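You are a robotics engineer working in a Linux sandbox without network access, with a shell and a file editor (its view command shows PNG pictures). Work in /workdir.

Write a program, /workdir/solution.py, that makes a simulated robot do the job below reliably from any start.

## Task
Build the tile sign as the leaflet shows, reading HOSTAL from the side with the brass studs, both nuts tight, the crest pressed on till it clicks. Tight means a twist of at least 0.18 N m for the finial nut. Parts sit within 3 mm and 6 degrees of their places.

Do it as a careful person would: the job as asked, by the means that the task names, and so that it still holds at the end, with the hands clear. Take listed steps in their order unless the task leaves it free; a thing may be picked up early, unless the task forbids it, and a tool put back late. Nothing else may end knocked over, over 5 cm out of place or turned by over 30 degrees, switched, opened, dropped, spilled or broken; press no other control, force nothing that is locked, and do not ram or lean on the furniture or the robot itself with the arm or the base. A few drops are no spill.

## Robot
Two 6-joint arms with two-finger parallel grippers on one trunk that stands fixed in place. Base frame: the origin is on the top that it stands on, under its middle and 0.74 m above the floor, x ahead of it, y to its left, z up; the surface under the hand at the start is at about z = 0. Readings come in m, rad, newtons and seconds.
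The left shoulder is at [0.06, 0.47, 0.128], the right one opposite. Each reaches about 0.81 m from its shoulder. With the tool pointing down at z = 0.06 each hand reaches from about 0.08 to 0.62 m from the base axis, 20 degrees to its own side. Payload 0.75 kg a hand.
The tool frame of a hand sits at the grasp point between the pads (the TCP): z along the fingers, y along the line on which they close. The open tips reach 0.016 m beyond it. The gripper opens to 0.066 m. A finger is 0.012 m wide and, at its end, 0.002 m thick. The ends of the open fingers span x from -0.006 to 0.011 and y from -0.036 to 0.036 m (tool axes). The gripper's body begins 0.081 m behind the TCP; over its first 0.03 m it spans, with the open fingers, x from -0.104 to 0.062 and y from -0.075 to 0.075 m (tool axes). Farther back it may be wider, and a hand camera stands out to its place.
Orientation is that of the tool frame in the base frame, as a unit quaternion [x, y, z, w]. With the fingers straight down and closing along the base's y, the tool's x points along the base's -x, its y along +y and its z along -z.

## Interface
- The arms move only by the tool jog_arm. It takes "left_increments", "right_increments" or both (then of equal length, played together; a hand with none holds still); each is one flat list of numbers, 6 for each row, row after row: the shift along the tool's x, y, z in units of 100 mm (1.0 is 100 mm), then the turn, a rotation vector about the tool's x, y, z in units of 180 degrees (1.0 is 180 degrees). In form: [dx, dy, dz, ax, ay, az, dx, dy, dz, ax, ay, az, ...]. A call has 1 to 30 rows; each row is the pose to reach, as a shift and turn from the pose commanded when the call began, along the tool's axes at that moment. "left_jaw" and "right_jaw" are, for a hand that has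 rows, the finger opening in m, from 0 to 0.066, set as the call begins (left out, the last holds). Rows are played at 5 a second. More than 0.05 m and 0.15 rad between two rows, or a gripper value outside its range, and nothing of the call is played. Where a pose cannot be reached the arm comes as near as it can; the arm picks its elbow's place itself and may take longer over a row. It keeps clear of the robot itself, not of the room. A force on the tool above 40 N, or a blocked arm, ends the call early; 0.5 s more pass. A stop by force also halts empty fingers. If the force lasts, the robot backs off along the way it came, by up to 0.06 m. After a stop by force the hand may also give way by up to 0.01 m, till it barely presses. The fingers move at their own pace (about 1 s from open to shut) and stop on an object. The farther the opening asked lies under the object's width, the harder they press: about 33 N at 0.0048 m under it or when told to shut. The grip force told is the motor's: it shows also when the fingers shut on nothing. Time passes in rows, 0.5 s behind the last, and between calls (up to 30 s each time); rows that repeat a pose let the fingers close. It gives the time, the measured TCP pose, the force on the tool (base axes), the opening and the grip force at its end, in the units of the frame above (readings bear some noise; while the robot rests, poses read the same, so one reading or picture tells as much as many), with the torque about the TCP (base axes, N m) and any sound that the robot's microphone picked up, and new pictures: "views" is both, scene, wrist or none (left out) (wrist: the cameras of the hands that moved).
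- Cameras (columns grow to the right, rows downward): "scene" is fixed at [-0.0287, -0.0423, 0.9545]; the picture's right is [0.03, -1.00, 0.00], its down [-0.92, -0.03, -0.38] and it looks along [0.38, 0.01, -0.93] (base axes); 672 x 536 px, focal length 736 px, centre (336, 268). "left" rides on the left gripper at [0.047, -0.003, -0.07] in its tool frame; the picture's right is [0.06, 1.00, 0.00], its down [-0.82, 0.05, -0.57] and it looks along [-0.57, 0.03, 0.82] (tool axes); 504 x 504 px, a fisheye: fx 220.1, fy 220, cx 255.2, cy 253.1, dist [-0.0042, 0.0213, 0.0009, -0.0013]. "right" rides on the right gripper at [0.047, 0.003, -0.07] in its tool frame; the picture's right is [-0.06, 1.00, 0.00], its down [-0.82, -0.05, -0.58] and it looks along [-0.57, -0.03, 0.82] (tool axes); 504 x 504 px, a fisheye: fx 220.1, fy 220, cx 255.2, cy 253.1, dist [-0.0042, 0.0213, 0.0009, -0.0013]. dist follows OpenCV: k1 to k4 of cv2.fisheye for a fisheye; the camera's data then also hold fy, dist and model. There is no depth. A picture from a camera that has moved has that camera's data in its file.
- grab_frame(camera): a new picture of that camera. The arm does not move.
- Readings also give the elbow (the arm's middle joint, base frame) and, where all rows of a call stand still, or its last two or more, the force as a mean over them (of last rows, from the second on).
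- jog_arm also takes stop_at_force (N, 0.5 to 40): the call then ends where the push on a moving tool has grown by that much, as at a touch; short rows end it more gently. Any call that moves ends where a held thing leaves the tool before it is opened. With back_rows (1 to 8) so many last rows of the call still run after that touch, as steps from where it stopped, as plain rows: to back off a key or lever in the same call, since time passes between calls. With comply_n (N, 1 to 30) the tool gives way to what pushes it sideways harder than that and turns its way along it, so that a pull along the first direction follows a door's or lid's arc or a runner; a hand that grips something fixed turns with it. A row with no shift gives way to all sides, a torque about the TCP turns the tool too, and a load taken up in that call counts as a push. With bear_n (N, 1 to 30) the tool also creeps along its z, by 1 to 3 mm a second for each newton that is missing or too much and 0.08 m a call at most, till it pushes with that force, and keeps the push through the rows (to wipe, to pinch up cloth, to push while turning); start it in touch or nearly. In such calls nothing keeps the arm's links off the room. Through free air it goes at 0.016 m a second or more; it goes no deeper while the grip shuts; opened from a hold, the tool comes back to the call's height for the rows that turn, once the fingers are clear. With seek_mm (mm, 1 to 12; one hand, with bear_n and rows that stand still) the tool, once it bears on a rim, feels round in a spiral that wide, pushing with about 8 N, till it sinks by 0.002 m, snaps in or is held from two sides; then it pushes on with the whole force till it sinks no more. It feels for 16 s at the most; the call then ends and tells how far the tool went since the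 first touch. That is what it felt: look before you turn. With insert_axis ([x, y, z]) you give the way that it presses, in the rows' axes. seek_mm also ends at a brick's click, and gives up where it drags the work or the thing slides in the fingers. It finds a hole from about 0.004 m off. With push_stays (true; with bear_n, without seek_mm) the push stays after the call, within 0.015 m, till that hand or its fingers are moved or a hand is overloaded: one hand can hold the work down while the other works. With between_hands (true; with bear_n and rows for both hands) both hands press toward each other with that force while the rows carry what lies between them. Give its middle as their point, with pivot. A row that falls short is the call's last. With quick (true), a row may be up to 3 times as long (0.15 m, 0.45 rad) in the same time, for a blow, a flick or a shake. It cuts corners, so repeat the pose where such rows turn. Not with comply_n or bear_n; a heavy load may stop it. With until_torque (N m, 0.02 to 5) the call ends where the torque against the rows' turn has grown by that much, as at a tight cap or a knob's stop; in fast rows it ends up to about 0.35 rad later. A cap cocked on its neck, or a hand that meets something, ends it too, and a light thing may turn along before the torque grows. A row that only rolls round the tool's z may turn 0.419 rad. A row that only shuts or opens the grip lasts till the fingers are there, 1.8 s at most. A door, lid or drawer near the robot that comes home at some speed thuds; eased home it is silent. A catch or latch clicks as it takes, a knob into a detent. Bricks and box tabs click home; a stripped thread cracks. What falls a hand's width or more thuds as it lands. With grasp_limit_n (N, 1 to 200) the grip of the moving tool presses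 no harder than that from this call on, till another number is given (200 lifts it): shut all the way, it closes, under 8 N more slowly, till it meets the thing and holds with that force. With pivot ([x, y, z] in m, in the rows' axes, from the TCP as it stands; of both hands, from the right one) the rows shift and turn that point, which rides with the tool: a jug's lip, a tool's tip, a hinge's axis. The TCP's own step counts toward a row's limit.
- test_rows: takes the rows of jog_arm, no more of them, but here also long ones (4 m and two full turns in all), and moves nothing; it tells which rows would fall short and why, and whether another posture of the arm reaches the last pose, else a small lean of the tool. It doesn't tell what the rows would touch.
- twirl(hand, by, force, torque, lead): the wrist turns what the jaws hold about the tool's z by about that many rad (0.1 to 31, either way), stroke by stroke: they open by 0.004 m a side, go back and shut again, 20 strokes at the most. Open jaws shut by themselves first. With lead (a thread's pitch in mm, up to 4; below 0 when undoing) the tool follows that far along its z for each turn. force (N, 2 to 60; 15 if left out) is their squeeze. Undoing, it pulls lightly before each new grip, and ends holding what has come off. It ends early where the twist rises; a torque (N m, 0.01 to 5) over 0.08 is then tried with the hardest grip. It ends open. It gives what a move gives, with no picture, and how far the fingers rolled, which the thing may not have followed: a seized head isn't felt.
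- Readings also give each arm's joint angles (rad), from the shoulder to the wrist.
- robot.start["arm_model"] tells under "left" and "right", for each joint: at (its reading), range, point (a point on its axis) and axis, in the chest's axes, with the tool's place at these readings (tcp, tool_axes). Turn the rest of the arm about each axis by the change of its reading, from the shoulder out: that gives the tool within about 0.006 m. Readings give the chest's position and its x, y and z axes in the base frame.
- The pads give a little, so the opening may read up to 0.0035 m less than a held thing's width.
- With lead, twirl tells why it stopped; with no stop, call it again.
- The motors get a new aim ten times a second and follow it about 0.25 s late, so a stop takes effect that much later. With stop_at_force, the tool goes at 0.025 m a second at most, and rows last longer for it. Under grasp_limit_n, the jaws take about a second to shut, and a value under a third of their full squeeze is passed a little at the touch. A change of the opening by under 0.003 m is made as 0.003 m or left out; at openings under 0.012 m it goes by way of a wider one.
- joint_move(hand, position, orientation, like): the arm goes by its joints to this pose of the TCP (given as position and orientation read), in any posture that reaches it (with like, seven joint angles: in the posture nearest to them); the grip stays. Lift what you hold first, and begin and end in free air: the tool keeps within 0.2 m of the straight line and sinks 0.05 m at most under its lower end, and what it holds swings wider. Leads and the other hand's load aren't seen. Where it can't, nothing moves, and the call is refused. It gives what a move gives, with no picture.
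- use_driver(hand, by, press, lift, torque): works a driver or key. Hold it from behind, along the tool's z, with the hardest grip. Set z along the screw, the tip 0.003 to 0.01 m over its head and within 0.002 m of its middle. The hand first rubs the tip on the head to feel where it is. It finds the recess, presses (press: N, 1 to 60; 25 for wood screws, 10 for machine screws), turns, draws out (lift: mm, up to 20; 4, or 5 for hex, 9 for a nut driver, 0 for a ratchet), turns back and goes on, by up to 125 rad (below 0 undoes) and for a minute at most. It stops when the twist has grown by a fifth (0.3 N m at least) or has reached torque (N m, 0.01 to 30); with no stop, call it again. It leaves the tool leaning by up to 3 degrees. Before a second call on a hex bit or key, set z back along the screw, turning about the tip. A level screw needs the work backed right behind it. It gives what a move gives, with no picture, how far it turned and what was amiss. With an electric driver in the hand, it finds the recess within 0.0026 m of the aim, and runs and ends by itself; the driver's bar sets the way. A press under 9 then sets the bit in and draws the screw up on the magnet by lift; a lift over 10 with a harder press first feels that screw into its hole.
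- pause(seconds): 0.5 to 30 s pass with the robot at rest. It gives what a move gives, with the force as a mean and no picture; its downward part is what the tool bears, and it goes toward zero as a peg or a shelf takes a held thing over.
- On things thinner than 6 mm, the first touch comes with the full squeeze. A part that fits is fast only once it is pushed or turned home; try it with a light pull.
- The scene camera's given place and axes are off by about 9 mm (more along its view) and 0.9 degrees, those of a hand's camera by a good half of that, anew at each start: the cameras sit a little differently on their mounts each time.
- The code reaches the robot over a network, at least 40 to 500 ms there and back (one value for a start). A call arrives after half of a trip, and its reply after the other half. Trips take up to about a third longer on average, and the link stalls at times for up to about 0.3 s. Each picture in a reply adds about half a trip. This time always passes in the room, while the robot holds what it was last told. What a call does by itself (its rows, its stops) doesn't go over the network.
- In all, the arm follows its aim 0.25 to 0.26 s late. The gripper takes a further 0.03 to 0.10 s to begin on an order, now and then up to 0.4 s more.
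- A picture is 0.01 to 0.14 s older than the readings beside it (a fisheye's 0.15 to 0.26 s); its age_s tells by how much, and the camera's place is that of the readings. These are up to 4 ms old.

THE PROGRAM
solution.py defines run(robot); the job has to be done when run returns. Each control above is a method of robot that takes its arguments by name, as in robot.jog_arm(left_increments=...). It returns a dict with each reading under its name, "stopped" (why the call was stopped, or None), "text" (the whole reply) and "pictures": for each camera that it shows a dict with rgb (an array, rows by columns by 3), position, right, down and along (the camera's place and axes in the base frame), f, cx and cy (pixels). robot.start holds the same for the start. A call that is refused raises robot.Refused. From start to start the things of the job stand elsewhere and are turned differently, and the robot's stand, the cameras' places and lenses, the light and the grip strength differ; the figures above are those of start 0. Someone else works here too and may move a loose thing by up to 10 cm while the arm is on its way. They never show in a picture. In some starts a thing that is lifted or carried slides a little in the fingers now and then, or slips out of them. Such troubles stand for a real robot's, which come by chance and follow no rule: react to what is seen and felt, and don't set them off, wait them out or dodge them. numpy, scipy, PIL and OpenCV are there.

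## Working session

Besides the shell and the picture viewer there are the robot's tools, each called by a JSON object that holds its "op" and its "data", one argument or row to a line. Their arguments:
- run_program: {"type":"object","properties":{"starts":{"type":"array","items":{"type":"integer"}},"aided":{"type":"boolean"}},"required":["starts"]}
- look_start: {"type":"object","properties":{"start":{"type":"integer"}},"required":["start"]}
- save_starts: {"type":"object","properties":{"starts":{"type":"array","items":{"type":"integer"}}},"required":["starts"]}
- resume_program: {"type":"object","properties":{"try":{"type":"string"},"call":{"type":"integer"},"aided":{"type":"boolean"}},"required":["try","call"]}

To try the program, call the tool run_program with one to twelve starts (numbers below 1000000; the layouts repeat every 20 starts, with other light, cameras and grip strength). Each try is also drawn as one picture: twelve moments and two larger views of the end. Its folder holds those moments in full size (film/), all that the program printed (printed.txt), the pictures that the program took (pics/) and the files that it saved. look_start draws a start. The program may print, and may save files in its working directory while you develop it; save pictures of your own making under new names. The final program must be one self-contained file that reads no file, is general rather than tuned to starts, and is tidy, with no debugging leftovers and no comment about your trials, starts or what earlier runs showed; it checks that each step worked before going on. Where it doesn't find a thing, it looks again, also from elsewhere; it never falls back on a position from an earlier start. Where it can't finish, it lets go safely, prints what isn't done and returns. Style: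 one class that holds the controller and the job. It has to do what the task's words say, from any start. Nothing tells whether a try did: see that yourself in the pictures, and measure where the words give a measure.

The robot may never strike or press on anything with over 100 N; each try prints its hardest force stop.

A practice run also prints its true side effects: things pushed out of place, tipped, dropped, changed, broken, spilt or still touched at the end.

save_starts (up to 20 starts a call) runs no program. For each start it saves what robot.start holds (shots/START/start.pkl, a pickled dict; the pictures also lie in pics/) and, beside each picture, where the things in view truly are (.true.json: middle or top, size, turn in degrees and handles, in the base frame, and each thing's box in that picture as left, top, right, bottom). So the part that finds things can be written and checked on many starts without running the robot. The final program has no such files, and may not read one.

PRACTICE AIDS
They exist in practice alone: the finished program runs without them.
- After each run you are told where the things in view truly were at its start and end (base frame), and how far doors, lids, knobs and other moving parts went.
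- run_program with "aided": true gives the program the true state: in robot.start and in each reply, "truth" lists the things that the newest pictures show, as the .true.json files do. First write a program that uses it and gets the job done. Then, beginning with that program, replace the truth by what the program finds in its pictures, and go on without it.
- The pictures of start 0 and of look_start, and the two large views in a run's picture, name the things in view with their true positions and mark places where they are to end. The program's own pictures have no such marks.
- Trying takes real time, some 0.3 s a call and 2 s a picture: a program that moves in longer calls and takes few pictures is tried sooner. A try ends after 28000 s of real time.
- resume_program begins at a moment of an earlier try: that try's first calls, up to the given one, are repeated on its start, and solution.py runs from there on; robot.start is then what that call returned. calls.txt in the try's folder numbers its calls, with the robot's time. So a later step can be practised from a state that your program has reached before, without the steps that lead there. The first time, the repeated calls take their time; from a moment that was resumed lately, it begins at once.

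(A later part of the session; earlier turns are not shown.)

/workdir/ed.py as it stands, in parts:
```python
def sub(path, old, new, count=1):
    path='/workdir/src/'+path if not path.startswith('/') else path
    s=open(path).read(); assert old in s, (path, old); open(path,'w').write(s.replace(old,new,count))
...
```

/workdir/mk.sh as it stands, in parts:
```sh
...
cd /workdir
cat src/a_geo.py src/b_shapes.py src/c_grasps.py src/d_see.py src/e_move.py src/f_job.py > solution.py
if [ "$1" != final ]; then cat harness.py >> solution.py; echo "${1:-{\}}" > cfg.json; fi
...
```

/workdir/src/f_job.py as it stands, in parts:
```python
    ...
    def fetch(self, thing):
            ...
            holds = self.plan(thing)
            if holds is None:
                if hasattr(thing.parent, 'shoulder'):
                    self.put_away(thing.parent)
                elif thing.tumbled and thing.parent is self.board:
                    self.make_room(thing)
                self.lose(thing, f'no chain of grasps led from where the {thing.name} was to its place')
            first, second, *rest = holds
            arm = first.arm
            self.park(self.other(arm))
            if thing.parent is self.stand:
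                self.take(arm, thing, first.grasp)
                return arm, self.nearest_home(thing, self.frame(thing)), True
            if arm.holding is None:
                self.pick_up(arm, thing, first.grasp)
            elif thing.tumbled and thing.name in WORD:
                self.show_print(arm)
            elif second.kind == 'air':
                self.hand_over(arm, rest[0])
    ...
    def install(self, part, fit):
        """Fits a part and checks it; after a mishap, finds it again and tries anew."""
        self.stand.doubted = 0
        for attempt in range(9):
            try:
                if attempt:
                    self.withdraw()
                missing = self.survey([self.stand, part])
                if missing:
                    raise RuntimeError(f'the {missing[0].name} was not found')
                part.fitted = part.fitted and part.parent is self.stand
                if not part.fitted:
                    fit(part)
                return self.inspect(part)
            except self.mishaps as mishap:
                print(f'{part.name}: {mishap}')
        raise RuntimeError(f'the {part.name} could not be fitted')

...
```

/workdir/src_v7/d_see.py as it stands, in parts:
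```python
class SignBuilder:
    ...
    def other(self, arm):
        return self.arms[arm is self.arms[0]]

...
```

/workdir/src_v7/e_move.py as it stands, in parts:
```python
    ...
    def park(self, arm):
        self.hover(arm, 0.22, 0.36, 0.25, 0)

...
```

```bash
cd /workdir; grep -v "find A\|plan A $\|travel\|look" runs/047_start313/log.txt | cut -c1-140 | head -150
```

```text
   FORGET A 264
== A at call 552 clock 0 real 0
  plan bar l:start:0 l:goal:0
   #583 jaws l 38.0 -> 37.6 0.0N
   #586 reach l by[ -2.5   0.  -21.6] err[ 1.8 -0.   3.4][-0.3 -0.3  0.2] F[ 1.  -1.2  0.7]
   #587 reach l by[-1.8  0.  -3.4] err[ 0.4  1.1 -0.5][-0.1  0.  -0.5] F[ 0.1 -0.3  0.5]
   #589 reach l by[ -0.4  -1.  -21.3] err[-1.6 -0.5  0.9][ 0.2 -0.1 -0. ] F[ 0.  -0.6  1.2]
   #590 reach l by[ 1.6  0.5 -6.9] err[ 0.6 -0.1 -0.1][ 0.  -0.1  0.2] F[ 0.  -1.9 -0.1]
   #591 jaws l 0.0 -> 19.8 28.2N
   #592 reach l by[ 0.  0. 40.] err[-0.2  2.7 -7.8][0.9 0.7 0. ] F[ 0.1 -1.1 -5.4]
   #595 reach l by[ -0.6   0.1 -22.7] err[-0.   0.   1.8][-0.2 -0.2  0.2] F[ 0.7 -0.4 -3.2]
   #596 reach l by[ 0.  -0.  -9.8] err[0.7 1.4 0.3][-0.2  0.2 -0.2] F[ 0.3  0.3 -2.1]
   #597 reach l by[-0.7 -1.4 -6.3] err[-0.8  0.6  2.5][ 0.  -0.   0.2] F[-0.5  2.6  6.3]
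   #598 jaws l 37.8 -> 37.6 0.1N
   #599 reach l by[ 0.3 -0.1 55. ] err[-2.1 -0.3  2.3][ 0.1 -0.3  0. ] F[ 0.2  0.1 -1.4]
   FORGET A 127
!! A: no chain of grasps led from where the A was to its place
   #602 jaws l 55.6 -> 55.7 0.0N
   #603 reach l by[ 0.1 -0.2 55. ] err[ 0.5 -0.7  0.5][-0.2 -0.   0. ] F[ 0.5  1.3 -1.5]
   #605 jaws l 66.0 -> 65.7 0.2N
   #606 jaws r 66.0 -> 65.9 0.0N
  plan A l:start:0 l:air:43 r:air:48 r:goal:0
   WIPE A [307.2 -27.3  15. ] [1.0, 0.01, 0.02] [-16.5  25.1  -0. ]
   #635 jaws r 0.0 -> 0.0 20.6N
   #638 reach r by[  3.3   4.4 -28.9] err[1.  2.1 1.5][-0.   0.1  0.2] F[0.1 0.1 0.6]
   #639 reach r by[ -1.   -2.1 -15.5] err[0.4 1.  7.3][ 0.8 -0.2  0.1] F[ 0.9 -0.6 12.5]
   #640 reach r by[-27.9  40.8  -7.3] err[12.4 -6.8  7.4][ 0.5 -0.8 -1.2] F[ 0.  -9.   7.8]
   #641 reach r by[-12.4   6.8  38.6] err[-2.1 -0.6 -0.7][-0.2 -0.1 -0.2] F[-0.6  0.  -0.9]
   FORGET A 143
!! A: no chain of grasps led from where the A was to its place
   #644 jaws r 18.0 -> 18.1 0.2N
   #645 reach r by[ 1.6 -3.3 54.9] err[ 1.6 -2.9 -3.4][-0.3  0.1 -0.4] F[-0.6 -0.1 -2. ]
   #646 jaws l 66.0 -> 65.7 0.0N
   #647 jaws r 66.0 -> 65.7 0.1N
  plan A l:start:0 l:air:59 r:air:31 r:goal:0
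   WIPE A [299.8  -7.5  14.6] [1.0, -0.01, -0.02] [-9.1 -9.5 -0. ]
   #676 jaws l 0.0 -> 0.0 21.7N
   #679 reach l by[ -1.1  -0.1 -26.1] err[ 0.8 -0.5  1.9][-0.3 -0.3  0.2] F[ 0.6 -0.1  1.5]
   #680 reach l by[ -0.8   0.5 -15.9] err[ 0.7 -0.8  7.7][-0.5 -0.1 -0. ] F[-0.4  2.7 11.1]
   #681 reach l by[-23.6 -23.1  -7.7] err[17.6  7.8  8.1][-0.2 -0.9  1.5] F[1.3 7.6 7.7]
   #682 reach l by[-17.6  -7.8  37.9] err[ 0.3  0.8 -4.9][0.5 0.1 0. ] F[ 0.5  0.5 -2.6]
   FORGET A 145
!! A: no chain of grasps led from where the A was to its place
   #684 jaws l 18.0 -> 18.1 0.0N
   #685 reach l by[-4.1  2.7 54.8] err[ 0.1  0.5 -3.7][0.5 0.2 0.1] F[ 0.5 -0.8 -1.4]
   #687 jaws l 66.0 -> 65.5 0.0N
   #688 jaws r 66.0 -> 65.7 0.1N
  plan A l:start:0 l:air:50 r:air:77 r:goal:0
   WIPE A [300.7  -9.8  12. ] [1.0, 0.01, -0.0] [-10.3   3.7   0. ]
   #716 jaws r 0.0 -> 0.0 21.5N
   #719 reach r by[ -4.8   4.  -28.9] err[-1.9  3.2  3.6][-0.  -0.2  0.4] F[-0.3  0.5  1.3]
   #720 reach r by[ 1.9 -3.2 -3.6] err[-0.6 -1.3 -1.7][-0.1  0.5 -0.1] F[ 2.2  4.1 -0.2]
   #721 reach r by[  0.6   1.3 -12.3] err[ 1.1 -0.3 10.7][ 0.3 -0.4 -0.3] F[-2.3 -4.4 14.5]
   #722 reach r by[-30.3  10.7 -10.7] err[ 29.8 -10.3  10.8][ 0.8 -1.7 -2.4] F[ 5.5 -6.1 10.4]
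   #723 reach r by[-29.8  10.3  35.2] err[-0.8  0.3  0.2][ 0.1 -0.  -0.4] F[ 0.3  1.7 -1.7]
   FORGET A 141
!! A: no chain of grasps led from where the A was to its place
   #726 jaws r 18.0 -> 18.1 0.0N
   #727 reach r by[-2.  -5.1 54.7] err[-0.   0.1 -1.9][ 0.1  0.  -0. ] F[-0.3  0.  -1.6]
   #728 jaws l 66.0 -> 65.5 0.0N
   #729 jaws r 66.0 -> 65.9 0.1N
  plan A l:start:1 l:air:69 r:air:25 r:goal:0
   #758 jaws l 67.8 -> 65.5 0.0N
   #761 reach l by[ -1.6  -3.8 -26. ] err[ 2.   0.  -5.9][-0.1 -0.1  0.1] F[ 0.4 -1.7  0.7]
   #762 reach l by[-2.  -0.   5.9] err[-0.8  0.  -1.4][0.5 0.3 0.1] F[-1.  -0.3 -2.3]
      refit 0.90/102
   #764 reach l by[ -0.3  -3.3 -23.8] err[ 1.  -2.5  3.8][-0.5 -0.5 -0.1] F[-0.5 -0.8  2.8]
   #765 reach l by[-1.   2.5 -3.8] err[ 1.  -2.5  3.7][-0.5 -0.4 -0.1] F[ 0.  -1.2  9.7]
   #766 reach l by[-1.   2.5 -3.7] err[ 0.9 -2.5  3.8][-0.6 -0.2 -0.1] F[ 0.6 -2.   9.7]
   #767 reach l by[-0.9  2.5 -3.8] err[ 0.9 -2.4  3.8][-0.6 -0.3  0. ] F[ 0.7 -5.4  9.5]
   #768 reach l by[-0.9  2.4 -3.8] err[ 0.8 -2.2  3.7][-0.9 -0.4 -0.1] F[ 0.8 -5.8 12.6]
   #769 reach l by[-0.7  2.  -9.7] err[ 0.8 -1.2  9.5][-1.  -0.6 -0.3] F[-0.1 -2.7 18.6]
   #770 reach l by[-0.8  1.2 -9.5] err[ 0.9 -1.3  9.5][-0.7 -0.6 -0.3] F[ 0.   0.1 15.6]
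   #771 reach l by[-0.9  1.3 -9.5] err[ 0.8 -1.3  9.5][-1.  -0.6 -0.1] F[-1.4  0.4 20. ]
   #772 reach l by[-0.8  1.3 -9.5] err[ 0.8 -1.3  9.5][-1.  -0.6 -0.1] F[ 0.5 -1.5 13.5]
   #773 reach l by[-0.8  1.3 -9.5] err[ 0.8 -1.3  9.5][-1.  -0.6 -0.1] F[-1.6 -0.1 14.5]
   #774 jaws l 0.0 -> 0.0 19.3N
   FORGET A 267
!! A: the fingers missed the A
   #776 jaws l 18.0 -> 18.1 0.0N
   #777 reach l by[ 0.2  1.9 55. ] err[ -0.2  10.8 -13.2][2.1 1.3 0.5] F[-0.3  0.7 -1.5]
   #779 jaws l 66.0 -> 65.9 0.1N
   #780 jaws r 66.0 -> 65.9 0.1N
  plan A l:start:0 l:air:28 r:air:71 r:goal:0
   WIPE A [305.8 -10.1  14.8] [1.0, 0.02, 0.03] [-14.2   3.    0. ]
   #808 jaws r 0.0 -> 0.0 20.2N
   #811 reach r by[ -1.4   4.4 -28.8] err[0.4 1.6 2.8][ 0.2 -0.2  0.1] F[-0.8 -0.5  1.4]
   #812 reach r by[-0.4 -1.6 -2.8] err[ 0.5 -0.4 -2.6][ 0.  -0.  -0.1] F[0.9 1.  1.1]
   #813 reach r by[ -0.5   0.4 -11.4] err[ 0.8 -0.3  6.7][ 0.3 -0.2 -0.2] F[-1.7 -4.7  5.2]
   #814 reach r by[-34.5   7.5  -6.7] err[6.6 0.3 7. ][ 0.6 -0.6 -0.8] F[3.5 4.  1.9]
   #815 reach r by[-6.6 -0.3 39. ] err[-0.6  0.3  0.7][ 0.  -0.3 -0.2] F[ 0.6  1.9 -0.9]
   FORGET A 139
!! A: no chain of grasps led from where the A was to its place
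   #818 jaws r 18.0 -> 18.1 0.1N
   #819 reach r by[ 1.2  0.  55. ] err[-0.1 -1.   0. ][ 0.   0.1 -0.2] F[ 0.3  0.6 -1.6]
   #820 jaws l 66.0 -> 65.9 0.0N
   #821 jaws r 66.0 -> 65.9 0.1N
  plan A l:start:4 l:air:56 r:air:34 r:goal:0
   #851 jaws l 67.8 -> 65.9 0.2N
      refit 0.88/102
!! A: there is no room to take the A this way
   #855 jaws l 83.9 -> 65.9 0.0N
   #856 reach l by[-2.3 -3.3 54.9] err[ 2.3  4.6 -0.8][0.2 0.1 0.2] F[-1.9  4.  -1. ]
   #858 jaws l 66.0 -> 65.9 0.1N
   #859 jaws r 66.0 -> 65.9 0.1N
  plan A l:start:0 l:air:64 r:air:33 r:goal:0
   WIPE A [299.8  -6.8  14.4] [1.0, -0.01, -0.02] [-8.9 17.1 -0. ]
   #868 jaws r 0.0 -> 0.0 20.6N
   #871 reach r by[ -1.7   0.9 -30.2] err[-1.6  1.   2.8][ 0.2 -0.2  0.2] F[0.1 0.4 1.5]
   #872 reach r by[ 1.6 -1.  -2.8] err[ 0.2 -0.6 -2.2][-0.   0.4  0.2] F[-2.  -3.6 -0.1]
   #873 reach r by[ -0.2   0.6 -11.8] err[1.1 0.4 8.1][ 0.2 -0.2 -0.4] F[-1.4 -3.2 12.9]
   #874 reach r by[-19.1  34.5  -8.1] err[10.3 -4.3  8.3][ 0.5 -1.  -1.3] F[-0.5 -6.8  6.9]
   #875 reach r by[-10.3   4.3  37.7] err[-0.3 -0.7 -2.2][-0.2 -0.2 -0.1] F[ 0.4  1.8 -1. ]
   FORGET A 323
!! A: no chain of grasps led from where the A was to its place
   #878 jaws r 18.0 -> 18.1 0.1N
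   #879 reach r by[ 0.1 -3.8 54.9] err[ 0.7  0.1 -3.3][-0.2  0.2 -0.2] F[-0.1  0.6 -2.4]
   #880 jaws l 66.0 -> 65.9 0.0N
   #881 jaws r 66.0 -> 65.9 0.0N
  plan A l:start:2 l:air:57 r:air:35 r:goal:15
   #910 jaws l 57.8 -> 58.0 0.1N
   #913 reach l by[  3.5   1.4 -21. ] err[ 1.9  1.7 -4.5][ 0.1 -0.3  0.2] F[ 0.4 -2.2  0.4]
   #914 reach l by[-1.9 -1.7  4.5] err[0.4 0.7 0.8][0.  0.1 0.2] F[-2.   4.7 -0.1]
   #916 reach l by[ -0.6  -1.4 -23. ] err[-0.4  0.1  2.7][-0.6 -0.1 -0.2] F[-0.4  0.3  0.4]
   #917 reach l by[ 0.3 -0.2 -8.7] err[ 0.3 -0.4  0.9][-0.1 -0.1 -0.2] F[-2.9  4.9  2.6]
   #918 jaws l 0.0 -> 49.0 27.5N
   #919 reach l by[ 0.  0. 40.] err[-0.9  0.5 -7.2][0.8 0.3 0.3] F[ 0.2 -1.4 -2.7]
  plan A l:start:1 l:air:64 r:air:35 r:goal:0
   DROP A [196.9 -73.6 176.5]
   FORGET A 225
!! A: the A slipped out of the fingers
!! Stopped, as the A could not be fitted. Not fitted: A, L, bar, first nut, second nut, crest.
   #925 jaws l 66.0 -> 65.9 0.2N
   #926 jaws r 66.0 -> 65.9 0.0N
end bar@[-126.9    1.9    9.1][  -2.4   -0.2 -179.7] H@[ -0.2 140.7  15.1][-0.1 -0.1  0.4] O@[ 0.4 84.1 14.8][-0.1 -0.1 -1.4] S@[ 0.6 27.4 1
```

```bash
cd /workdir; cat > /tmp/e.py <<'EOF'
from ed import *
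sub('f_job.py', 'for attempt in range(9):', 'for attempt in range(15):')
sub('f_job.py', '''            arm = first.arm
            self.park(self.other(arm))
''', '''            arm = first.arm
            self.park(self.other(arm))
''')
EOF
PYTHONPATH=. python /tmp/e.py; ./mk.sh '{"save":1}'; awk 'length>120' src/*.py; df -h /workdir | tail -1; du -sh runs
```

```text
/dev/vda        252G   17G   65G  21% /
15G	runs
```

{"op": "run_program", "data": {
  "starts": [320,321,322,323,324,325,326,327,328,329,330,331]
}}

```text
start 320: the program ran to its end; ended at 1144 s after 613 calls; force stops 0; side effects: none; picture: runs/048_start320/film.png
truly, at the start (base frame, m): sign stand middle [0.356, -0.013, 0.067], turned -90.0 degrees; blue letter tile middle [0.355, 0.327, 0.05], turned -90.0 degrees; yellow letter tile middle [0.407, -0.268, 0.05], turned -90.0 degrees; green letter tile middle [0.357, -0.353, 0.05], turned -90.0 degrees; orange letter tile middle [0.305, 0.242, 0.05], turned -90.0 degrees; red letter tile middle [0.405, 0.242, 0.05], turned -90.0 degrees; purple letter tile middle [0.307, -0.268, 0.05], turned -90.0 degrees; top bar middle [0.246, -0.014, 0.032], turned -90.0 degrees; finial nut middle [0.479, -0.019, 0.027], turned 121.0 degrees; finial nut middle [0.253, -0.342, 0.027], turned 8.0 degrees; flower crest middle [0.452, 0.073, 0.022], turned -149.0 degrees; beige work board middle [0.351, -0.013, 0.013], turned -90.0 degrees; tile sign leaflet middle [0.642, -0.049, 0.133], turned -88.0 degrees
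truly, at the end (base frame, m): sign stand middle [0.356, -0.013, 0.067], turned -90.0 degrees; blue letter tile middle [0.356, 0.127, 0.066], turned -89.0 degrees; yellow letter tile middle [0.356, 0.071, 0.066], turned -90.0 degrees; green letter tile middle [0.356, 0.015, 0.066], turned -90.0 degrees; orange letter tile middle [0.356, -0.042, 0.066], turned -90.0 degrees; red letter tile middle [0.356, -0.097, 0.066], turned -90.0 degrees; purple letter tile middle [0.357, -0.154, 0.066], turned -90.0 degrees; top bar middle [0.356, -0.013, 0.114], turned 90.0 degrees; finial nut middle [0.355, 0.164, 0.125], turned 72.0 degrees; finial nut middle [0.356, -0.19, 0.125], turned -5.0 degrees; flower crest middle [0.356, -0.013, 0.145], turned 91.0 degrees; beige work board middle [0.351, -0.013, 0.013], turned -90.0 degrees
The sign is built.
calls 613 looks 140 real 895

start 321: the program ran to its end; ended at 1052 s after 598 calls; force stops 0; side effects: none; picture: runs/048_start321/film.png
truly, at the start (base frame, m): sign stand middle [0.366, -0.089, 0.067], turned -89.0 degrees; blue letter tile middle [0.362, 0.251, 0.05], turned -89.0 degrees; yellow letter tile middle [0.419, -0.344, 0.05], turned -89.0 degrees; green letter tile middle [0.37, -0.429, 0.05], turned -89.0 degrees; orange letter tile middle [0.313, 0.165, 0.05], turned -89.0 degrees; red letter tile middle [0.413, 0.166, 0.05], turned -89.0 degrees; purple letter tile middle [0.319, -0.345, 0.05], turned -89.0 degrees; top bar middle [0.256, -0.09, 0.032], turned -89.0 degrees; finial nut middle [0.314, 0.286, 0.027], turned 119.0 degrees; finial nut middle [0.451, -0.049, 0.027], turned -59.0 degrees; flower crest middle [0.481, -0.369, 0.022], turned 172.0 degrees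; beige work board middle [0.361, -0.089, 0.013], turned -89.0 degrees; tile sign leaflet middle [0.64, -0.1, 0.133], turned -90.0 degrees
truly, at the end (base frame, m): sign stand middle [0.367, -0.089, 0.067], turned -89.0 degrees; blue letter tile middle [0.365, 0.051, 0.066], turned -89.0 degrees; yellow letter tile middle [0.365, -0.005, 0.066], turned -89.0 degrees; green letter tile middle [0.367, -0.06, 0.066], turned -90.0 degrees; orange letter tile middle [0.367, -0.116, 0.066], turned -89.0 degrees; red letter tile middle [0.367, -0.172, 0.066], turned -90.0 degrees; purple letter tile middle [0.368, -0.229, 0.066], turned -90.0 degrees; top bar middle [0.367, -0.088, 0.114], turned -90.0 degrees; finial nut middle [0.364, 0.088, 0.125], turned 72.0 degrees; finial nut middle [0.369, -0.266, 0.125], turned 148.0 degrees; flower crest middle [0.367, -0.088, 0.145], turned 91.0 degrees; beige work board middle [0.361, -0.089, 0.013], turned -89.0 degrees
The sign is built.
calls 598 looks 136 real 838

start 322: the program ran to its end; ended at 1099 s after 629 calls; force stops 0; side effects: none; picture: runs/048_start322/film.png
truly, at the start (base frame, m): sign stand middle [0.342, 0.027, 0.067], turned -93.0 degrees; blue letter tile middle [0.357, 0.366, 0.05], turned -93.0 degrees; yellow letter tile middle [0.381, -0.23, 0.05], turned -93.0 degrees; green letter tile middle [0.327, -0.313, 0.05], turned -93.0 degrees; orange letter tile middle [0.303, 0.284, 0.05], turned -93.0 degrees; red letter tile middle [0.403, 0.279, 0.05], turned -93.0 degrees; purple letter tile middle [0.281, -0.226, 0.05], turned -93.0 degrees; top bar middle [0.232, 0.032, 0.032], turned -93.0 degrees; finial nut middle [0.283, 0.209, 0.027], turned 3.0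 degrees; finial nut middle [0.317, -0.256, 0.027], turned -60.0 degrees; flower crest middle [0.448, -0.162, 0.022], turned 63.0 degrees; beige work board middle [0.337, 0.027, 0.013], turned -93.0 degrees; tile sign leaflet middle [0.644, 0.066, 0.133], turned -89.0 degrees
truly, at the end (base frame, m): sign stand middle [0.342, 0.027, 0.067], turned -93.0 degrees; blue letter tile middle [0.348, 0.166, 0.066], turned -93.0 degrees; yellow letter tile middle [0.346, 0.111, 0.066], turned -92.0 degrees; green letter tile middle [0.343, 0.055, 0.066], turned -93.0 degrees; orange letter tile middle [0.341, -0.001, 0.066], turned -93.0 degrees; red letter tile middle [0.338, -0.058, 0.066], turned -93.0 degrees; purple letter tile middle [0.336, -0.113, 0.066], turned -92.0 degrees; top bar middle [0.343, 0.027, 0.114], turned -93.0 degrees; finial nut middle [0.35, 0.203, 0.125], turned -34.0 degrees; finial nut middle [0.334, -0.15, 0.125], turned -142.0 degrees; flower crest middle [0.343, 0.027, 0.145], turned -93.0 degrees; beige work board middle [0.337, 0.027, 0.013], turned -93.0 degrees
The sign is built.
calls 629 looks 139 real 897

start 323: the program ran to its end; ended at 1148 s after 667 calls; force stops 0; side effects: none; picture: runs/048_start323/film.png
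truly, at the start (base frame, m): sign stand middle [0.365, -0.065, 0.067], turned -91.0 degrees; blue letter tile middle [0.373, 0.275, 0.05], turned -91.0 degrees; yellow letter tile middle [0.409, -0.321, 0.05], turned -91.0 degrees; green letter tile middle [0.357, -0.405, 0.05], turned -91.0 degrees; orange letter tile middle [0.321, 0.191, 0.05], turned -91.0 degrees; red letter tile middle [0.421, 0.189, 0.05], turned -91.0 degrees; purple letter tile middle [0.309, -0.318, 0.05], turned -91.0 degrees; top bar middle [0.255, -0.062, 0.032], turned -91.0 degrees; finial nut middle [0.284, 0.227, 0.027], turned -81.0 degrees; finial nut middle [0.495, -0.152, 0.027], turned -36.0 degrees; flower crest middle [0.446, 0.034, 0.022], turned -37.0 degrees; beige work board middle [0.36, -0.065, 0.013], turned -91.0 degrees; tile sign leaflet middle [0.64, -0.1, 0.133], turned -90.0 degrees
truly, at the end (base frame, m): sign stand middle [0.365, -0.065, 0.067], turned -91.0 degrees; blue letter tile middle [0.368, 0.075, 0.066], turned -91.0 degrees; yellow letter tile middle [0.367, 0.02, 0.066], turned -91.0 degrees; green letter tile middle [0.365, -0.036, 0.066], turned -91.0 degrees; orange letter tile middle [0.364, -0.092, 0.066], turned -92.0 degrees; red letter tile middle [0.363, -0.148, 0.066], turned -92.0 degrees; purple letter tile middle [0.361, -0.205, 0.066], turned -92.0 degrees; top bar middle [0.365, -0.064, 0.114], turned -91.0 degrees; finial nut middle [0.369, 0.112, 0.125], turned -112.0 degrees; finial nut middle [0.36, -0.242, 0.125], turned -21.0 degrees; flower crest middle [0.365, -0.064, 0.145], turned 89.0 degrees; beige work board middle [0.36, -0.065, 0.013], turned -91.0 degrees
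first nut: the first nut is not where it was seen
The sign is built.
calls 667 looks 154 real 905

start 324: the program ran to its end; ended at 1353 s after 821 calls; force stops 0; side effects: none; picture: runs/048_start324/film.png
truly, at the start (base frame, m): sign stand middle [0.363, -0.129, 0.067], turned -91.0 degrees; blue letter tile middle [0.371, 0.211, 0.05], turned -91.0 degrees; yellow letter tile middle [0.407, -0.386, 0.05], turned -91.0 degrees; green letter tile middle [0.355, -0.469, 0.05], turned -91.0 degrees; orange letter tile middle [0.319, 0.127, 0.05], turned -91.0 degrees; red letter tile middle [0.419, 0.124, 0.05], turned -91.0 degrees; purple letter tile middle [0.307, -0.383, 0.05], turned -91.0 degrees; top bar middle [0.253, -0.127, 0.032], turned -91.0 degrees; finial nut middle [0.369, 0.328, 0.011], turned 111.0 degrees; finial nut middle [0.256, -0.434, 0.027], turned -104.0 degrees; flower crest middle [0.46, -0.345, 0.022], turned -27.0 degrees; beige work board middle [0.358, -0.129, 0.013], turned -91.0 degrees; tile sign leaflet middle [0.647, -0.077, 0.133], turned -91.0 degrees
truly, at the end (base frame, m): sign stand middle [0.363, -0.129, 0.067], turned -91.0 degrees; blue letter tile middle [0.366, 0.011, 0.066], turned -91.0 degrees; yellow letter tile middle [0.365, -0.044, 0.066], turned -92.0 degrees; green letter tile middle [0.363, -0.101, 0.066], turned -91.0 degrees; orange letter tile middle [0.362, -0.156, 0.066], turned -92.0 degrees; red letter tile middle [0.36, -0.213, 0.066], turned -91.0 degrees; purple letter tile middle [0.359, -0.268, 0.066], turned -92.0 degrees; top bar middle [0.363, -0.13, 0.114], turned -92.0 degrees; finial nut middle [0.367, 0.048, 0.125], turned -45.0 degrees; finial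 nut middle [0.358, -0.306, 0.125], turned -95.0 degrees; flower crest middle [0.363, -0.13, 0.145], turned 89.0 degrees; beige work board middle [0.358, -0.129, 0.013], turned -91.0 degrees
first nut: the first nut is not where it was seen
crest: the crest would not go in
The sign is built.
calls 821 looks 196 real 1024

start 325: the program ran to its end; ended at 1166 s after 747 calls; force stops 0; side effects: none; picture: runs/048_start325/film.png
truly, at the start (base frame, m): sign stand middle [0.329, 0.081, 0.067], turned -93.0 degrees; blue letter tile middle [0.349, 0.421, 0.05], turned -93.0 degrees; yellow letter tile middle [0.363, -0.176, 0.05], turned -93.0 degrees; green letter tile middle [0.308, -0.258, 0.05], turned -93.0 degrees; orange letter tile middle [0.294, 0.339, 0.05], turned -93.0 degrees; red letter tile middle [0.394, 0.333, 0.05], turned -93.0 degrees; purple letter tile middle [0.263, -0.17, 0.05], turned -93.0 degrees; top bar middle [0.219, 0.088, 0.032], turned -93.0 degrees; finial nut middle [0.473, 0.295, 0.027], turned -91.0 degrees; finial nut middle [0.413, -0.18, 0.027], turned -142.0 degrees; flower crest middle [0.406, 0.109, 0.022], turned -102.0 degrees; beige work board middle [0.324, 0.082, 0.013], turned -93.0 degrees; tile sign leaflet middle [0.636, 0.116, 0.133], turned -88.0 degrees
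truly, at the end (base frame, m): sign stand middle [0.328, 0.081, 0.067], turned -93.0 degrees; blue letter tile middle [0.336, 0.221, 0.066], turned -94.0 degrees; yellow letter tile middle [0.333, 0.166, 0.066], turned -93.0 degrees; green letter tile middle [0.33, 0.109, 0.066], turned -93.0 degrees; orange letter tile middle [0.327, 0.052, 0.066], turned -93.0 degrees; red letter tile middle [0.323, -0.002, 0.066], turned -93.0 degrees; purple letter tile middle [0.32, -0.059, 0.066], turned -92.0 degrees; top bar middle [0.328, 0.081, 0.114], turned -94.0 degrees; finial nut middle [0.339, 0.258, 0.125], turned -156.0 degrees; finial nut middle [0.317, -0.096, 0.125], turned -158.0 degrees; flower crest middle [0.328, 0.081, 0.145], turned 89.0 degrees; beige work board middle [0.323, 0.082, 0.013], turned -93.0 degrees
first nut: the first nut is not where it was seen
second nut: the fingers slid off the second nut
The sign is built.
calls 747 looks 153 real 948

start 326: the program ran to its end; ended at 1477 s after 699 calls; force stops 0; side effects: none; picture: runs/048_start326/film.png
truly, at the start (base frame, m): sign stand middle [0.335, 0.052, 0.067], turned 97.0 degrees; blue letter tile middle [0.336, 0.385, 0.05], turned -88.0 degrees; yellow letter tile middle [0.41, -0.208, 0.05], turned -88.0 degrees; green letter tile middle [0.363, -0.295, 0.05], turned -88.0 degrees; orange letter tile middle [0.29, 0.298, 0.05], turned -88.0 degrees; red letter tile middle [0.39, 0.302, 0.05], turned -88.0 degrees; purple letter tile middle [0.31, -0.212, 0.05], turned -88.0 degrees; top bar middle [0.24, 0.041, 0.032], turned -88.0 degrees; finial nut middle [0.19, 0.263, 0.027], turned 170.0 degrees; finial nut middle [0.375, -0.182, 0.027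], turned 86.0 degrees; flower crest middle [0.468, 0.128, 0.022], turned 74.0 degrees; beige work board middle [0.345, 0.045, 0.013], turned -88.0 degrees; tile sign leaflet middle [0.647, 0.013, 0.133], turned -90.0 degrees
truly, at the end (base frame, m): sign stand middle [0.335, 0.053, 0.067], turned 97.0 degrees; blue letter tile middle [0.353, -0.086, 0.066], turned 97.0 degrees; yellow letter tile middle [0.346, -0.03, 0.066], turned 98.0 degrees; green letter tile middle [0.338, 0.025, 0.066], turned 97.0 degrees; orange letter tile middle [0.331, 0.08, 0.066], turned 98.0 degrees; red letter tile middle [0.324, 0.136, 0.066], turned 98.0 degrees; purple letter tile middle [0.317, 0.191, 0.066], turned 98.0 degrees; top bar middle [0.334, 0.053, 0.114], turned -83.0 degrees; finial nut middle [0.312, 0.228, 0.125], turned 169.0 degrees; finial nut middle [0.358, -0.123, 0.125], turned -26.0 degrees; flower crest middle [0.334, 0.053, 0.145], turned -82.0 degrees; beige work board middle [0.345, 0.045, 0.013], turned -88.0 degrees
The sign is built.
calls 699 looks 153 real 1038

start 327: the program ran to its end; ended at 1381 s after 886 calls; force stops 0; side effects: none; picture: runs/048_start327/film.png
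truly, at the start (base frame, m): sign stand middle [0.363, -0.035, 0.067], turned -91.0 degrees; blue letter tile middle [0.367, 0.305, 0.05], turned -91.0 degrees; yellow letter tile middle [0.41, -0.291, 0.05], turned -91.0 degrees; green letter tile middle [0.359, -0.375, 0.05], turned -91.0 degrees; orange letter tile middle [0.316, 0.22, 0.05], turned -91.0 degrees; red letter tile middle [0.416, 0.219, 0.05], turned -91.0 degrees; purple letter tile middle [0.31, -0.29, 0.05], turned -91.0 degrees; top bar middle [0.253, -0.034, 0.032], turned -91.0 degrees; finial nut middle [0.227, 0.237, 0.027], turned -49.0 degrees; finial nut middle [0.478, 0.052, 0.027], turned 67.0 degrees; flower crest middle [0.507, -0.29, 0.021], turned 101.0 degrees; beige work board middle [0.358, -0.035, 0.013], turned -91.0 degrees; tile sign leaflet middle [0.64, 0.0, 0.133], turned -90.0 degrees
truly, at the end (base frame, m): sign stand middle [0.363, -0.035, 0.067], turned -91.0 degrees; blue letter tile middle [0.366, 0.105, 0.066], turned -91.0 degrees; yellow letter tile middle [0.365, 0.049, 0.066], turned -90.0 degrees; green letter tile middle [0.364, -0.008, 0.066], turned -91.0 degrees; orange letter tile middle [0.363, -0.063, 0.066], turned -91.0 degrees; red letter tile middle [0.363, -0.118, 0.066], turned -91.0 degrees; purple letter tile middle [0.362, -0.175, 0.066], turned -92.0 degrees; top bar middle [0.364, -0.036, 0.114], turned 89.0 degrees; finial nut middle [0.366, 0.142, 0.125], turned -80.0 degrees; finial nut middle [0.361, -0.212, 0.125], turned 155.0 degrees; flower crest middle [0.364, -0.036, 0.145], turned 91.0 degrees; beige work board middle [0.358, -0.035, 0.013], turned -91.0 degrees
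first nut: a pose is out of the right arm's reach
crest: the crest would not go in
The sign is built.
calls 886 looks 195 real 1112

start 328: the program ran to its end; ended at 1325 s after 696 calls; force stops 0; side effects: none; picture: runs/048_start328/film.png
truly, at the start (base frame, m): sign stand middle [0.371, -0.1, 0.067], turned -90.0 degrees; blue letter tile middle [0.368, 0.24, 0.05], turned -90.0 degrees; yellow letter tile middle [0.423, -0.354, 0.05], turned -90.0 degrees; green letter tile middle [0.374, -0.44, 0.05], turned -90.0 degrees; orange letter tile middle [0.319, 0.155, 0.05], turned -90.0 degrees; red letter tile middle [0.419, 0.156, 0.05], turned -90.0 degrees; purple letter tile middle [0.323, -0.355, 0.05], turned -90.0 degrees; top bar middle [0.261, -0.101, 0.032], turned -90.0 degrees; finial nut middle [0.247, 0.225, 0.027], turned 9.0 degrees; finial nut middle [0.268, -0.406, 0.027], turned -119.0 degrees; flower crest middle [0.495, -0.186, 0.022], turned 100.0 degrees; beige work board middle [0.366, -0.1, 0.013], turned -90.0 degrees; tile sign leaflet middle [0.645, 0.033, 0.133], turned -89.0 degrees
truly, at the end (base frame, m): sign stand middle [0.371, -0.099, 0.067], turned -89.0 degrees; blue letter tile middle [0.369, 0.041, 0.066], turned -89.0 degrees; yellow letter tile middle [0.37, -0.015, 0.066], turned -90.0 degrees; green letter tile middle [0.37, -0.07, 0.066], turned -90.0 degrees; orange letter tile middle [0.371, -0.126, 0.066], turned -90.0 degrees; red letter tile middle [0.372, -0.183, 0.066], turned -90.0 degrees; purple letter tile middle [0.372, -0.238, 0.066], turned -90.0 degrees; top bar middle [0.37, -0.099, 0.114], turned -90.0 degrees; finial nut middle [0.369, 0.078, 0.125],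 turned -14.0 degrees; finial nut middle [0.372, -0.276, 0.125], turned -137.0 degrees; flower crest middle [0.37, -0.099, 0.145], turned 91.0 degrees; beige work board middle [0.366, -0.1, 0.013], turned -90.0 degrees
first nut: the first nut is not where it was seen
The sign is built.
calls 696 looks 155 real 963

start 329: the program ran to its end; ended at 1425 s after 862 calls; force stops 0; side effects: none; picture: runs/048_start329/film.png
truly, at the start (base frame, m): sign stand middle [0.346, 0.034, 0.067], turned -89.0 degrees; blue letter tile middle [0.338, 0.374, 0.05], turned -89.0 degrees; yellow letter tile middle [0.402, -0.22, 0.05], turned -89.0 degrees; green letter tile middle [0.354, -0.306, 0.05], turned -89.0 degrees; orange letter tile middle [0.29, 0.288, 0.05], turned -89.0 degrees; red letter tile middle [0.39, 0.29, 0.05], turned -89.0 degrees; purple letter tile middle [0.302, -0.222, 0.05], turned -89.0 degrees; top bar middle [0.236, 0.032, 0.032], turned -89.0 degrees; finial nut middle [0.422, 0.066, 0.027], turned 76.0 degrees; finial nut middle [0.251, -0.33, 0.027], turned 71.0 degrees; flower crest middle [0.446, -0.315, 0.022], turned -172.0 degrees; beige work board middle [0.341, 0.034, 0.013], turned -89.0 degrees; tile sign leaflet middle [0.638, 0.016, 0.133], turned -91.0 degrees
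truly, at the end (base frame, m): sign stand middle [0.346, 0.035, 0.067], turned -89.0 degrees; blue letter tile middle [0.342, 0.175, 0.066], turned -88.0 degrees; yellow letter tile middle [0.344, 0.118, 0.066], turned -89.0 degrees; green letter tile middle [0.345, 0.063, 0.066], turned -88.0 degrees; orange letter tile middle [0.347, 0.006, 0.066], turned -88.0 degrees; red letter tile middle [0.348, -0.05, 0.066], turned -89.0 degrees; purple letter tile middle [0.349, -0.105, 0.066], turned -89.0 degrees; top bar middle [0.345, 0.035, 0.114], turned -88.0 degrees; finial nut middle [0.341, 0.212, 0.125], turned -148.0 degrees; finial nut middle [0.35, -0.142, 0.125], turned 88.0 degrees; flower crest middle [0.345, 0.035, 0.145], turned 91.0 degrees; beige work board middle [0.341, 0.034, 0.013], turned -89.0 degrees
crest: the crest would not go in
The sign is built.
calls 862 looks 180 real 1069

start 330: the program ran to its end; ended at 1059 s after 625 calls; force stops 0; side effects: none; picture: runs/048_start330/film.png
truly, at the start (base frame, m): sign stand middle [0.345, 0.081, 0.067], turned -91.0 degrees; blue letter tile middle [0.35, 0.421, 0.05], turned -91.0 degrees; yellow letter tile middle [0.392, -0.174, 0.05], turned -91.0 degrees; green letter tile middle [0.341, -0.259, 0.05], turned -91.0 degrees; orange letter tile middle [0.299, 0.337, 0.05], turned -91.0 degrees; red letter tile middle [0.399, 0.336, 0.05], turned -91.0 degrees; purple letter tile middle [0.292, -0.173, 0.05], turned -91.0 degrees; top bar middle [0.235, 0.083, 0.032], turned -91.0 degrees; finial nut middle [0.422, 0.087, 0.027], turned 177.0 degrees; finial nut middle [0.203, -0.18, 0.027], turned 113.0 degrees; flower crest middle [0.434, -0.125,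 0.022], turned -117.0 degrees; beige work board middle [0.34, 0.082, 0.013], turned -91.0 degrees; tile sign leaflet middle [0.635, 0.018, 0.133], turned -91.0 degrees
truly, at the end (base frame, m): sign stand middle [0.345, 0.082, 0.067], turned -91.0 degrees; blue letter tile middle [0.347, 0.221, 0.066], turned -91.0 degrees; yellow letter tile middle [0.346, 0.166, 0.066], turned -91.0 degrees; green letter tile middle [0.346, 0.11, 0.066], turned -91.0 degrees; orange letter tile middle [0.345, 0.053, 0.066], turned -91.0 degrees; red letter tile middle [0.344, -0.003, 0.066], turned -91.0 degrees; purple letter tile middle [0.344, -0.058, 0.066], turned -91.0 degrees; top bar middle [0.345, 0.082, 0.114], turned -91.0 degrees; finial nut middle [0.343, -0.095, 0.125], turned 81.0 degrees; flower crest middle [0.345, 0.082, 0.145], turned 90.0 degrees; beige work board middle [0.34, 0.082, 0.013], turned -91.0 degrees
The sign is built.
calls 625 looks 140 real 866

start 331: the program ran to its end; ended at 1198 s after 660 calls; force stops 0; side effects: none; picture: runs/048_start331/film.png
truly, at the start (base frame, m): sign stand middle [0.417, -0.025, 0.067], turned -85.0 degrees; blue letter tile middle [0.366, 0.327, 0.05], turned -90.0 degrees; yellow letter tile middle [0.415, -0.268, 0.05], turned -90.0 degrees; green letter tile middle [0.365, -0.353, 0.05], turned -90.0 degrees; orange letter tile middle [0.316, 0.242, 0.05], turned -90.0 degrees; red letter tile middle [0.416, 0.242, 0.05], turned -90.0 degrees; purple letter tile middle [0.315, -0.268, 0.05], turned -90.0 degrees; top bar middle [0.255, -0.013, 0.032], turned -90.0 degrees; finial nut middle [0.372, 0.387, 0.027], turned 18.0 degrees; finial nut middle [0.208,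 -0.109, 0.027], turned -18.0 degrees; flower crest middle [0.288, -0.362, 0.022], turned 137.0 degrees; beige work board middle [0.36, -0.013, 0.013], turned -90.0 degrees; tile sign leaflet middle [0.64, 0.0, 0.133], turned -90.0 degrees
truly, at the end (base frame, m): sign stand middle [0.417, -0.025, 0.067], turned -85.0 degrees; blue letter tile middle [0.405, 0.114, 0.066], turned -85.0 degrees; yellow letter tile middle [0.41, 0.059, 0.066], turned -86.0 degrees; green letter tile middle [0.415, 0.004, 0.066], turned -85.0 degrees; orange letter tile middle [0.42, -0.053, 0.066], turned -84.0 degrees; red letter tile middle [0.425, -0.108, 0.066], turned -85.0 degrees; purple letter tile middle [0.43, -0.163, 0.066], turned -85.0 degrees; top bar middle [0.416, -0.024, 0.114], turned -85.0 degrees; finial nut middle [0.401, 0.151, 0.125], turned -32.0 degrees; finial nut middle [0.433, -0.201, 0.125], turned -44.0 degrees; flower crest middle [0.416, -0.024, 0.145], turned 95.0 degrees
The sign is built.
calls 660 looks 138 real 913
```

```bash
cd /workdir; ls runs/048_start330 runs/048_start330/film | head -40; tail -3 runs/048_start330/log.txt | cut -c1-700; grep -c . runs/048_start3*/printed.txt; cat tight.py | head -30
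```

```text
runs/048_start330:
calls.txt
ck_A.pkl
ck_H.pkl
ck_L.pkl
ck_O.pkl
ck_S.pkl
ck_T.pkl
ck_bar.pkl
ck_crest.pkl
ck_first_nut.pkl
ck_second_nut.pkl
film
film.png
log.txt
looks
pics
printed.txt
solution.py

runs/048_start330/film:
00_0s.png
01_62s.png
02_99s.png
03_126s.png
04_180s.png
05_256s.png
06_354s.png
07_495s.png
08_684s.png
09_805s.png
10_943s.png
11_1059s.png
   #625 travel r to[ 218.  -361.3  254. ] q[ 34. -31. 115.  -1.  97.  34.] droop[-1.6  0.3  9.5 -2.   3.3 -6.1]
end bar@[-0.1  0.6 91. ][  -2.1   -0.1 -179.7] H@[ -0.2 140.2  14.9][-0.  -0.2 -0.4] O@[ 0.7 85.  14.2][ 0.1 -0.3 -1.1] S@[ 0.8 29.  14.6][-0.1 -0.1 -0.2] T@[  0.9 -27.9  14.5][-0.2 -0.2  0.1] A@[  1.1 -84.6  14.5][ 0.  -0.2 -0.2] L@[   0.8 -139.5   14.7][ 0.1 -0.2 -0. ] crest@[ -0.    0.8 139.4][-0.5  0.5  0.9] first nut@[ -0.2 177.   97.9][ 0.6 -0.3  0. ] second nut@[   0.2 -177.3   97.9][-0.2  0.   0. ]
!! calls 625 looks 140 real 866
runs/048_start320/printed.txt:2
runs/048_start321/printed.txt:2
runs/048_start322/printed.txt:2
runs/048_start323/printed.txt:3
runs/048_start324/printed.txt:4
runs/048_start325/printed.txt:4
runs/048_start326/printed.txt:2
runs/048_start327/printed.txt:4
runs/048_start328/printed.txt:3
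runs/048_start329/printed.txt:3
runs/048_start330/printed.txt:2
runs/048_start331/printed.txt:2
import re,sys
for r in sys.argv[1:]:
    L=open(f'/workdir/runs/{r}/log.txt').read().split('\n'); out=''
    for i,l in enumerate(L):
        m=re.search(r'jaws (.) 0.0 -> (2\d\.\d) (\d\d\.\d)N',l)
        if m and float(m[3])>22 and 'roll' in L[i+1]:
            T=[]
            for k in L[i+1:]:
                q=re.search(r'roll . (\S+) -> (\S+) T(\S+)',k)
                if not q: break
                T.append(f'{float(q[3])*100:.0f}/{(float(q[1])-float(q[2]))*1000:.0f}')
            e=re.search(r'err(\[.*?\]\[.*?\])',L[i-1]); 
            print(r,m[1],m[2],m[3],re.sub(' +',' ',e[1]) if e else '',' '.join(T))
```

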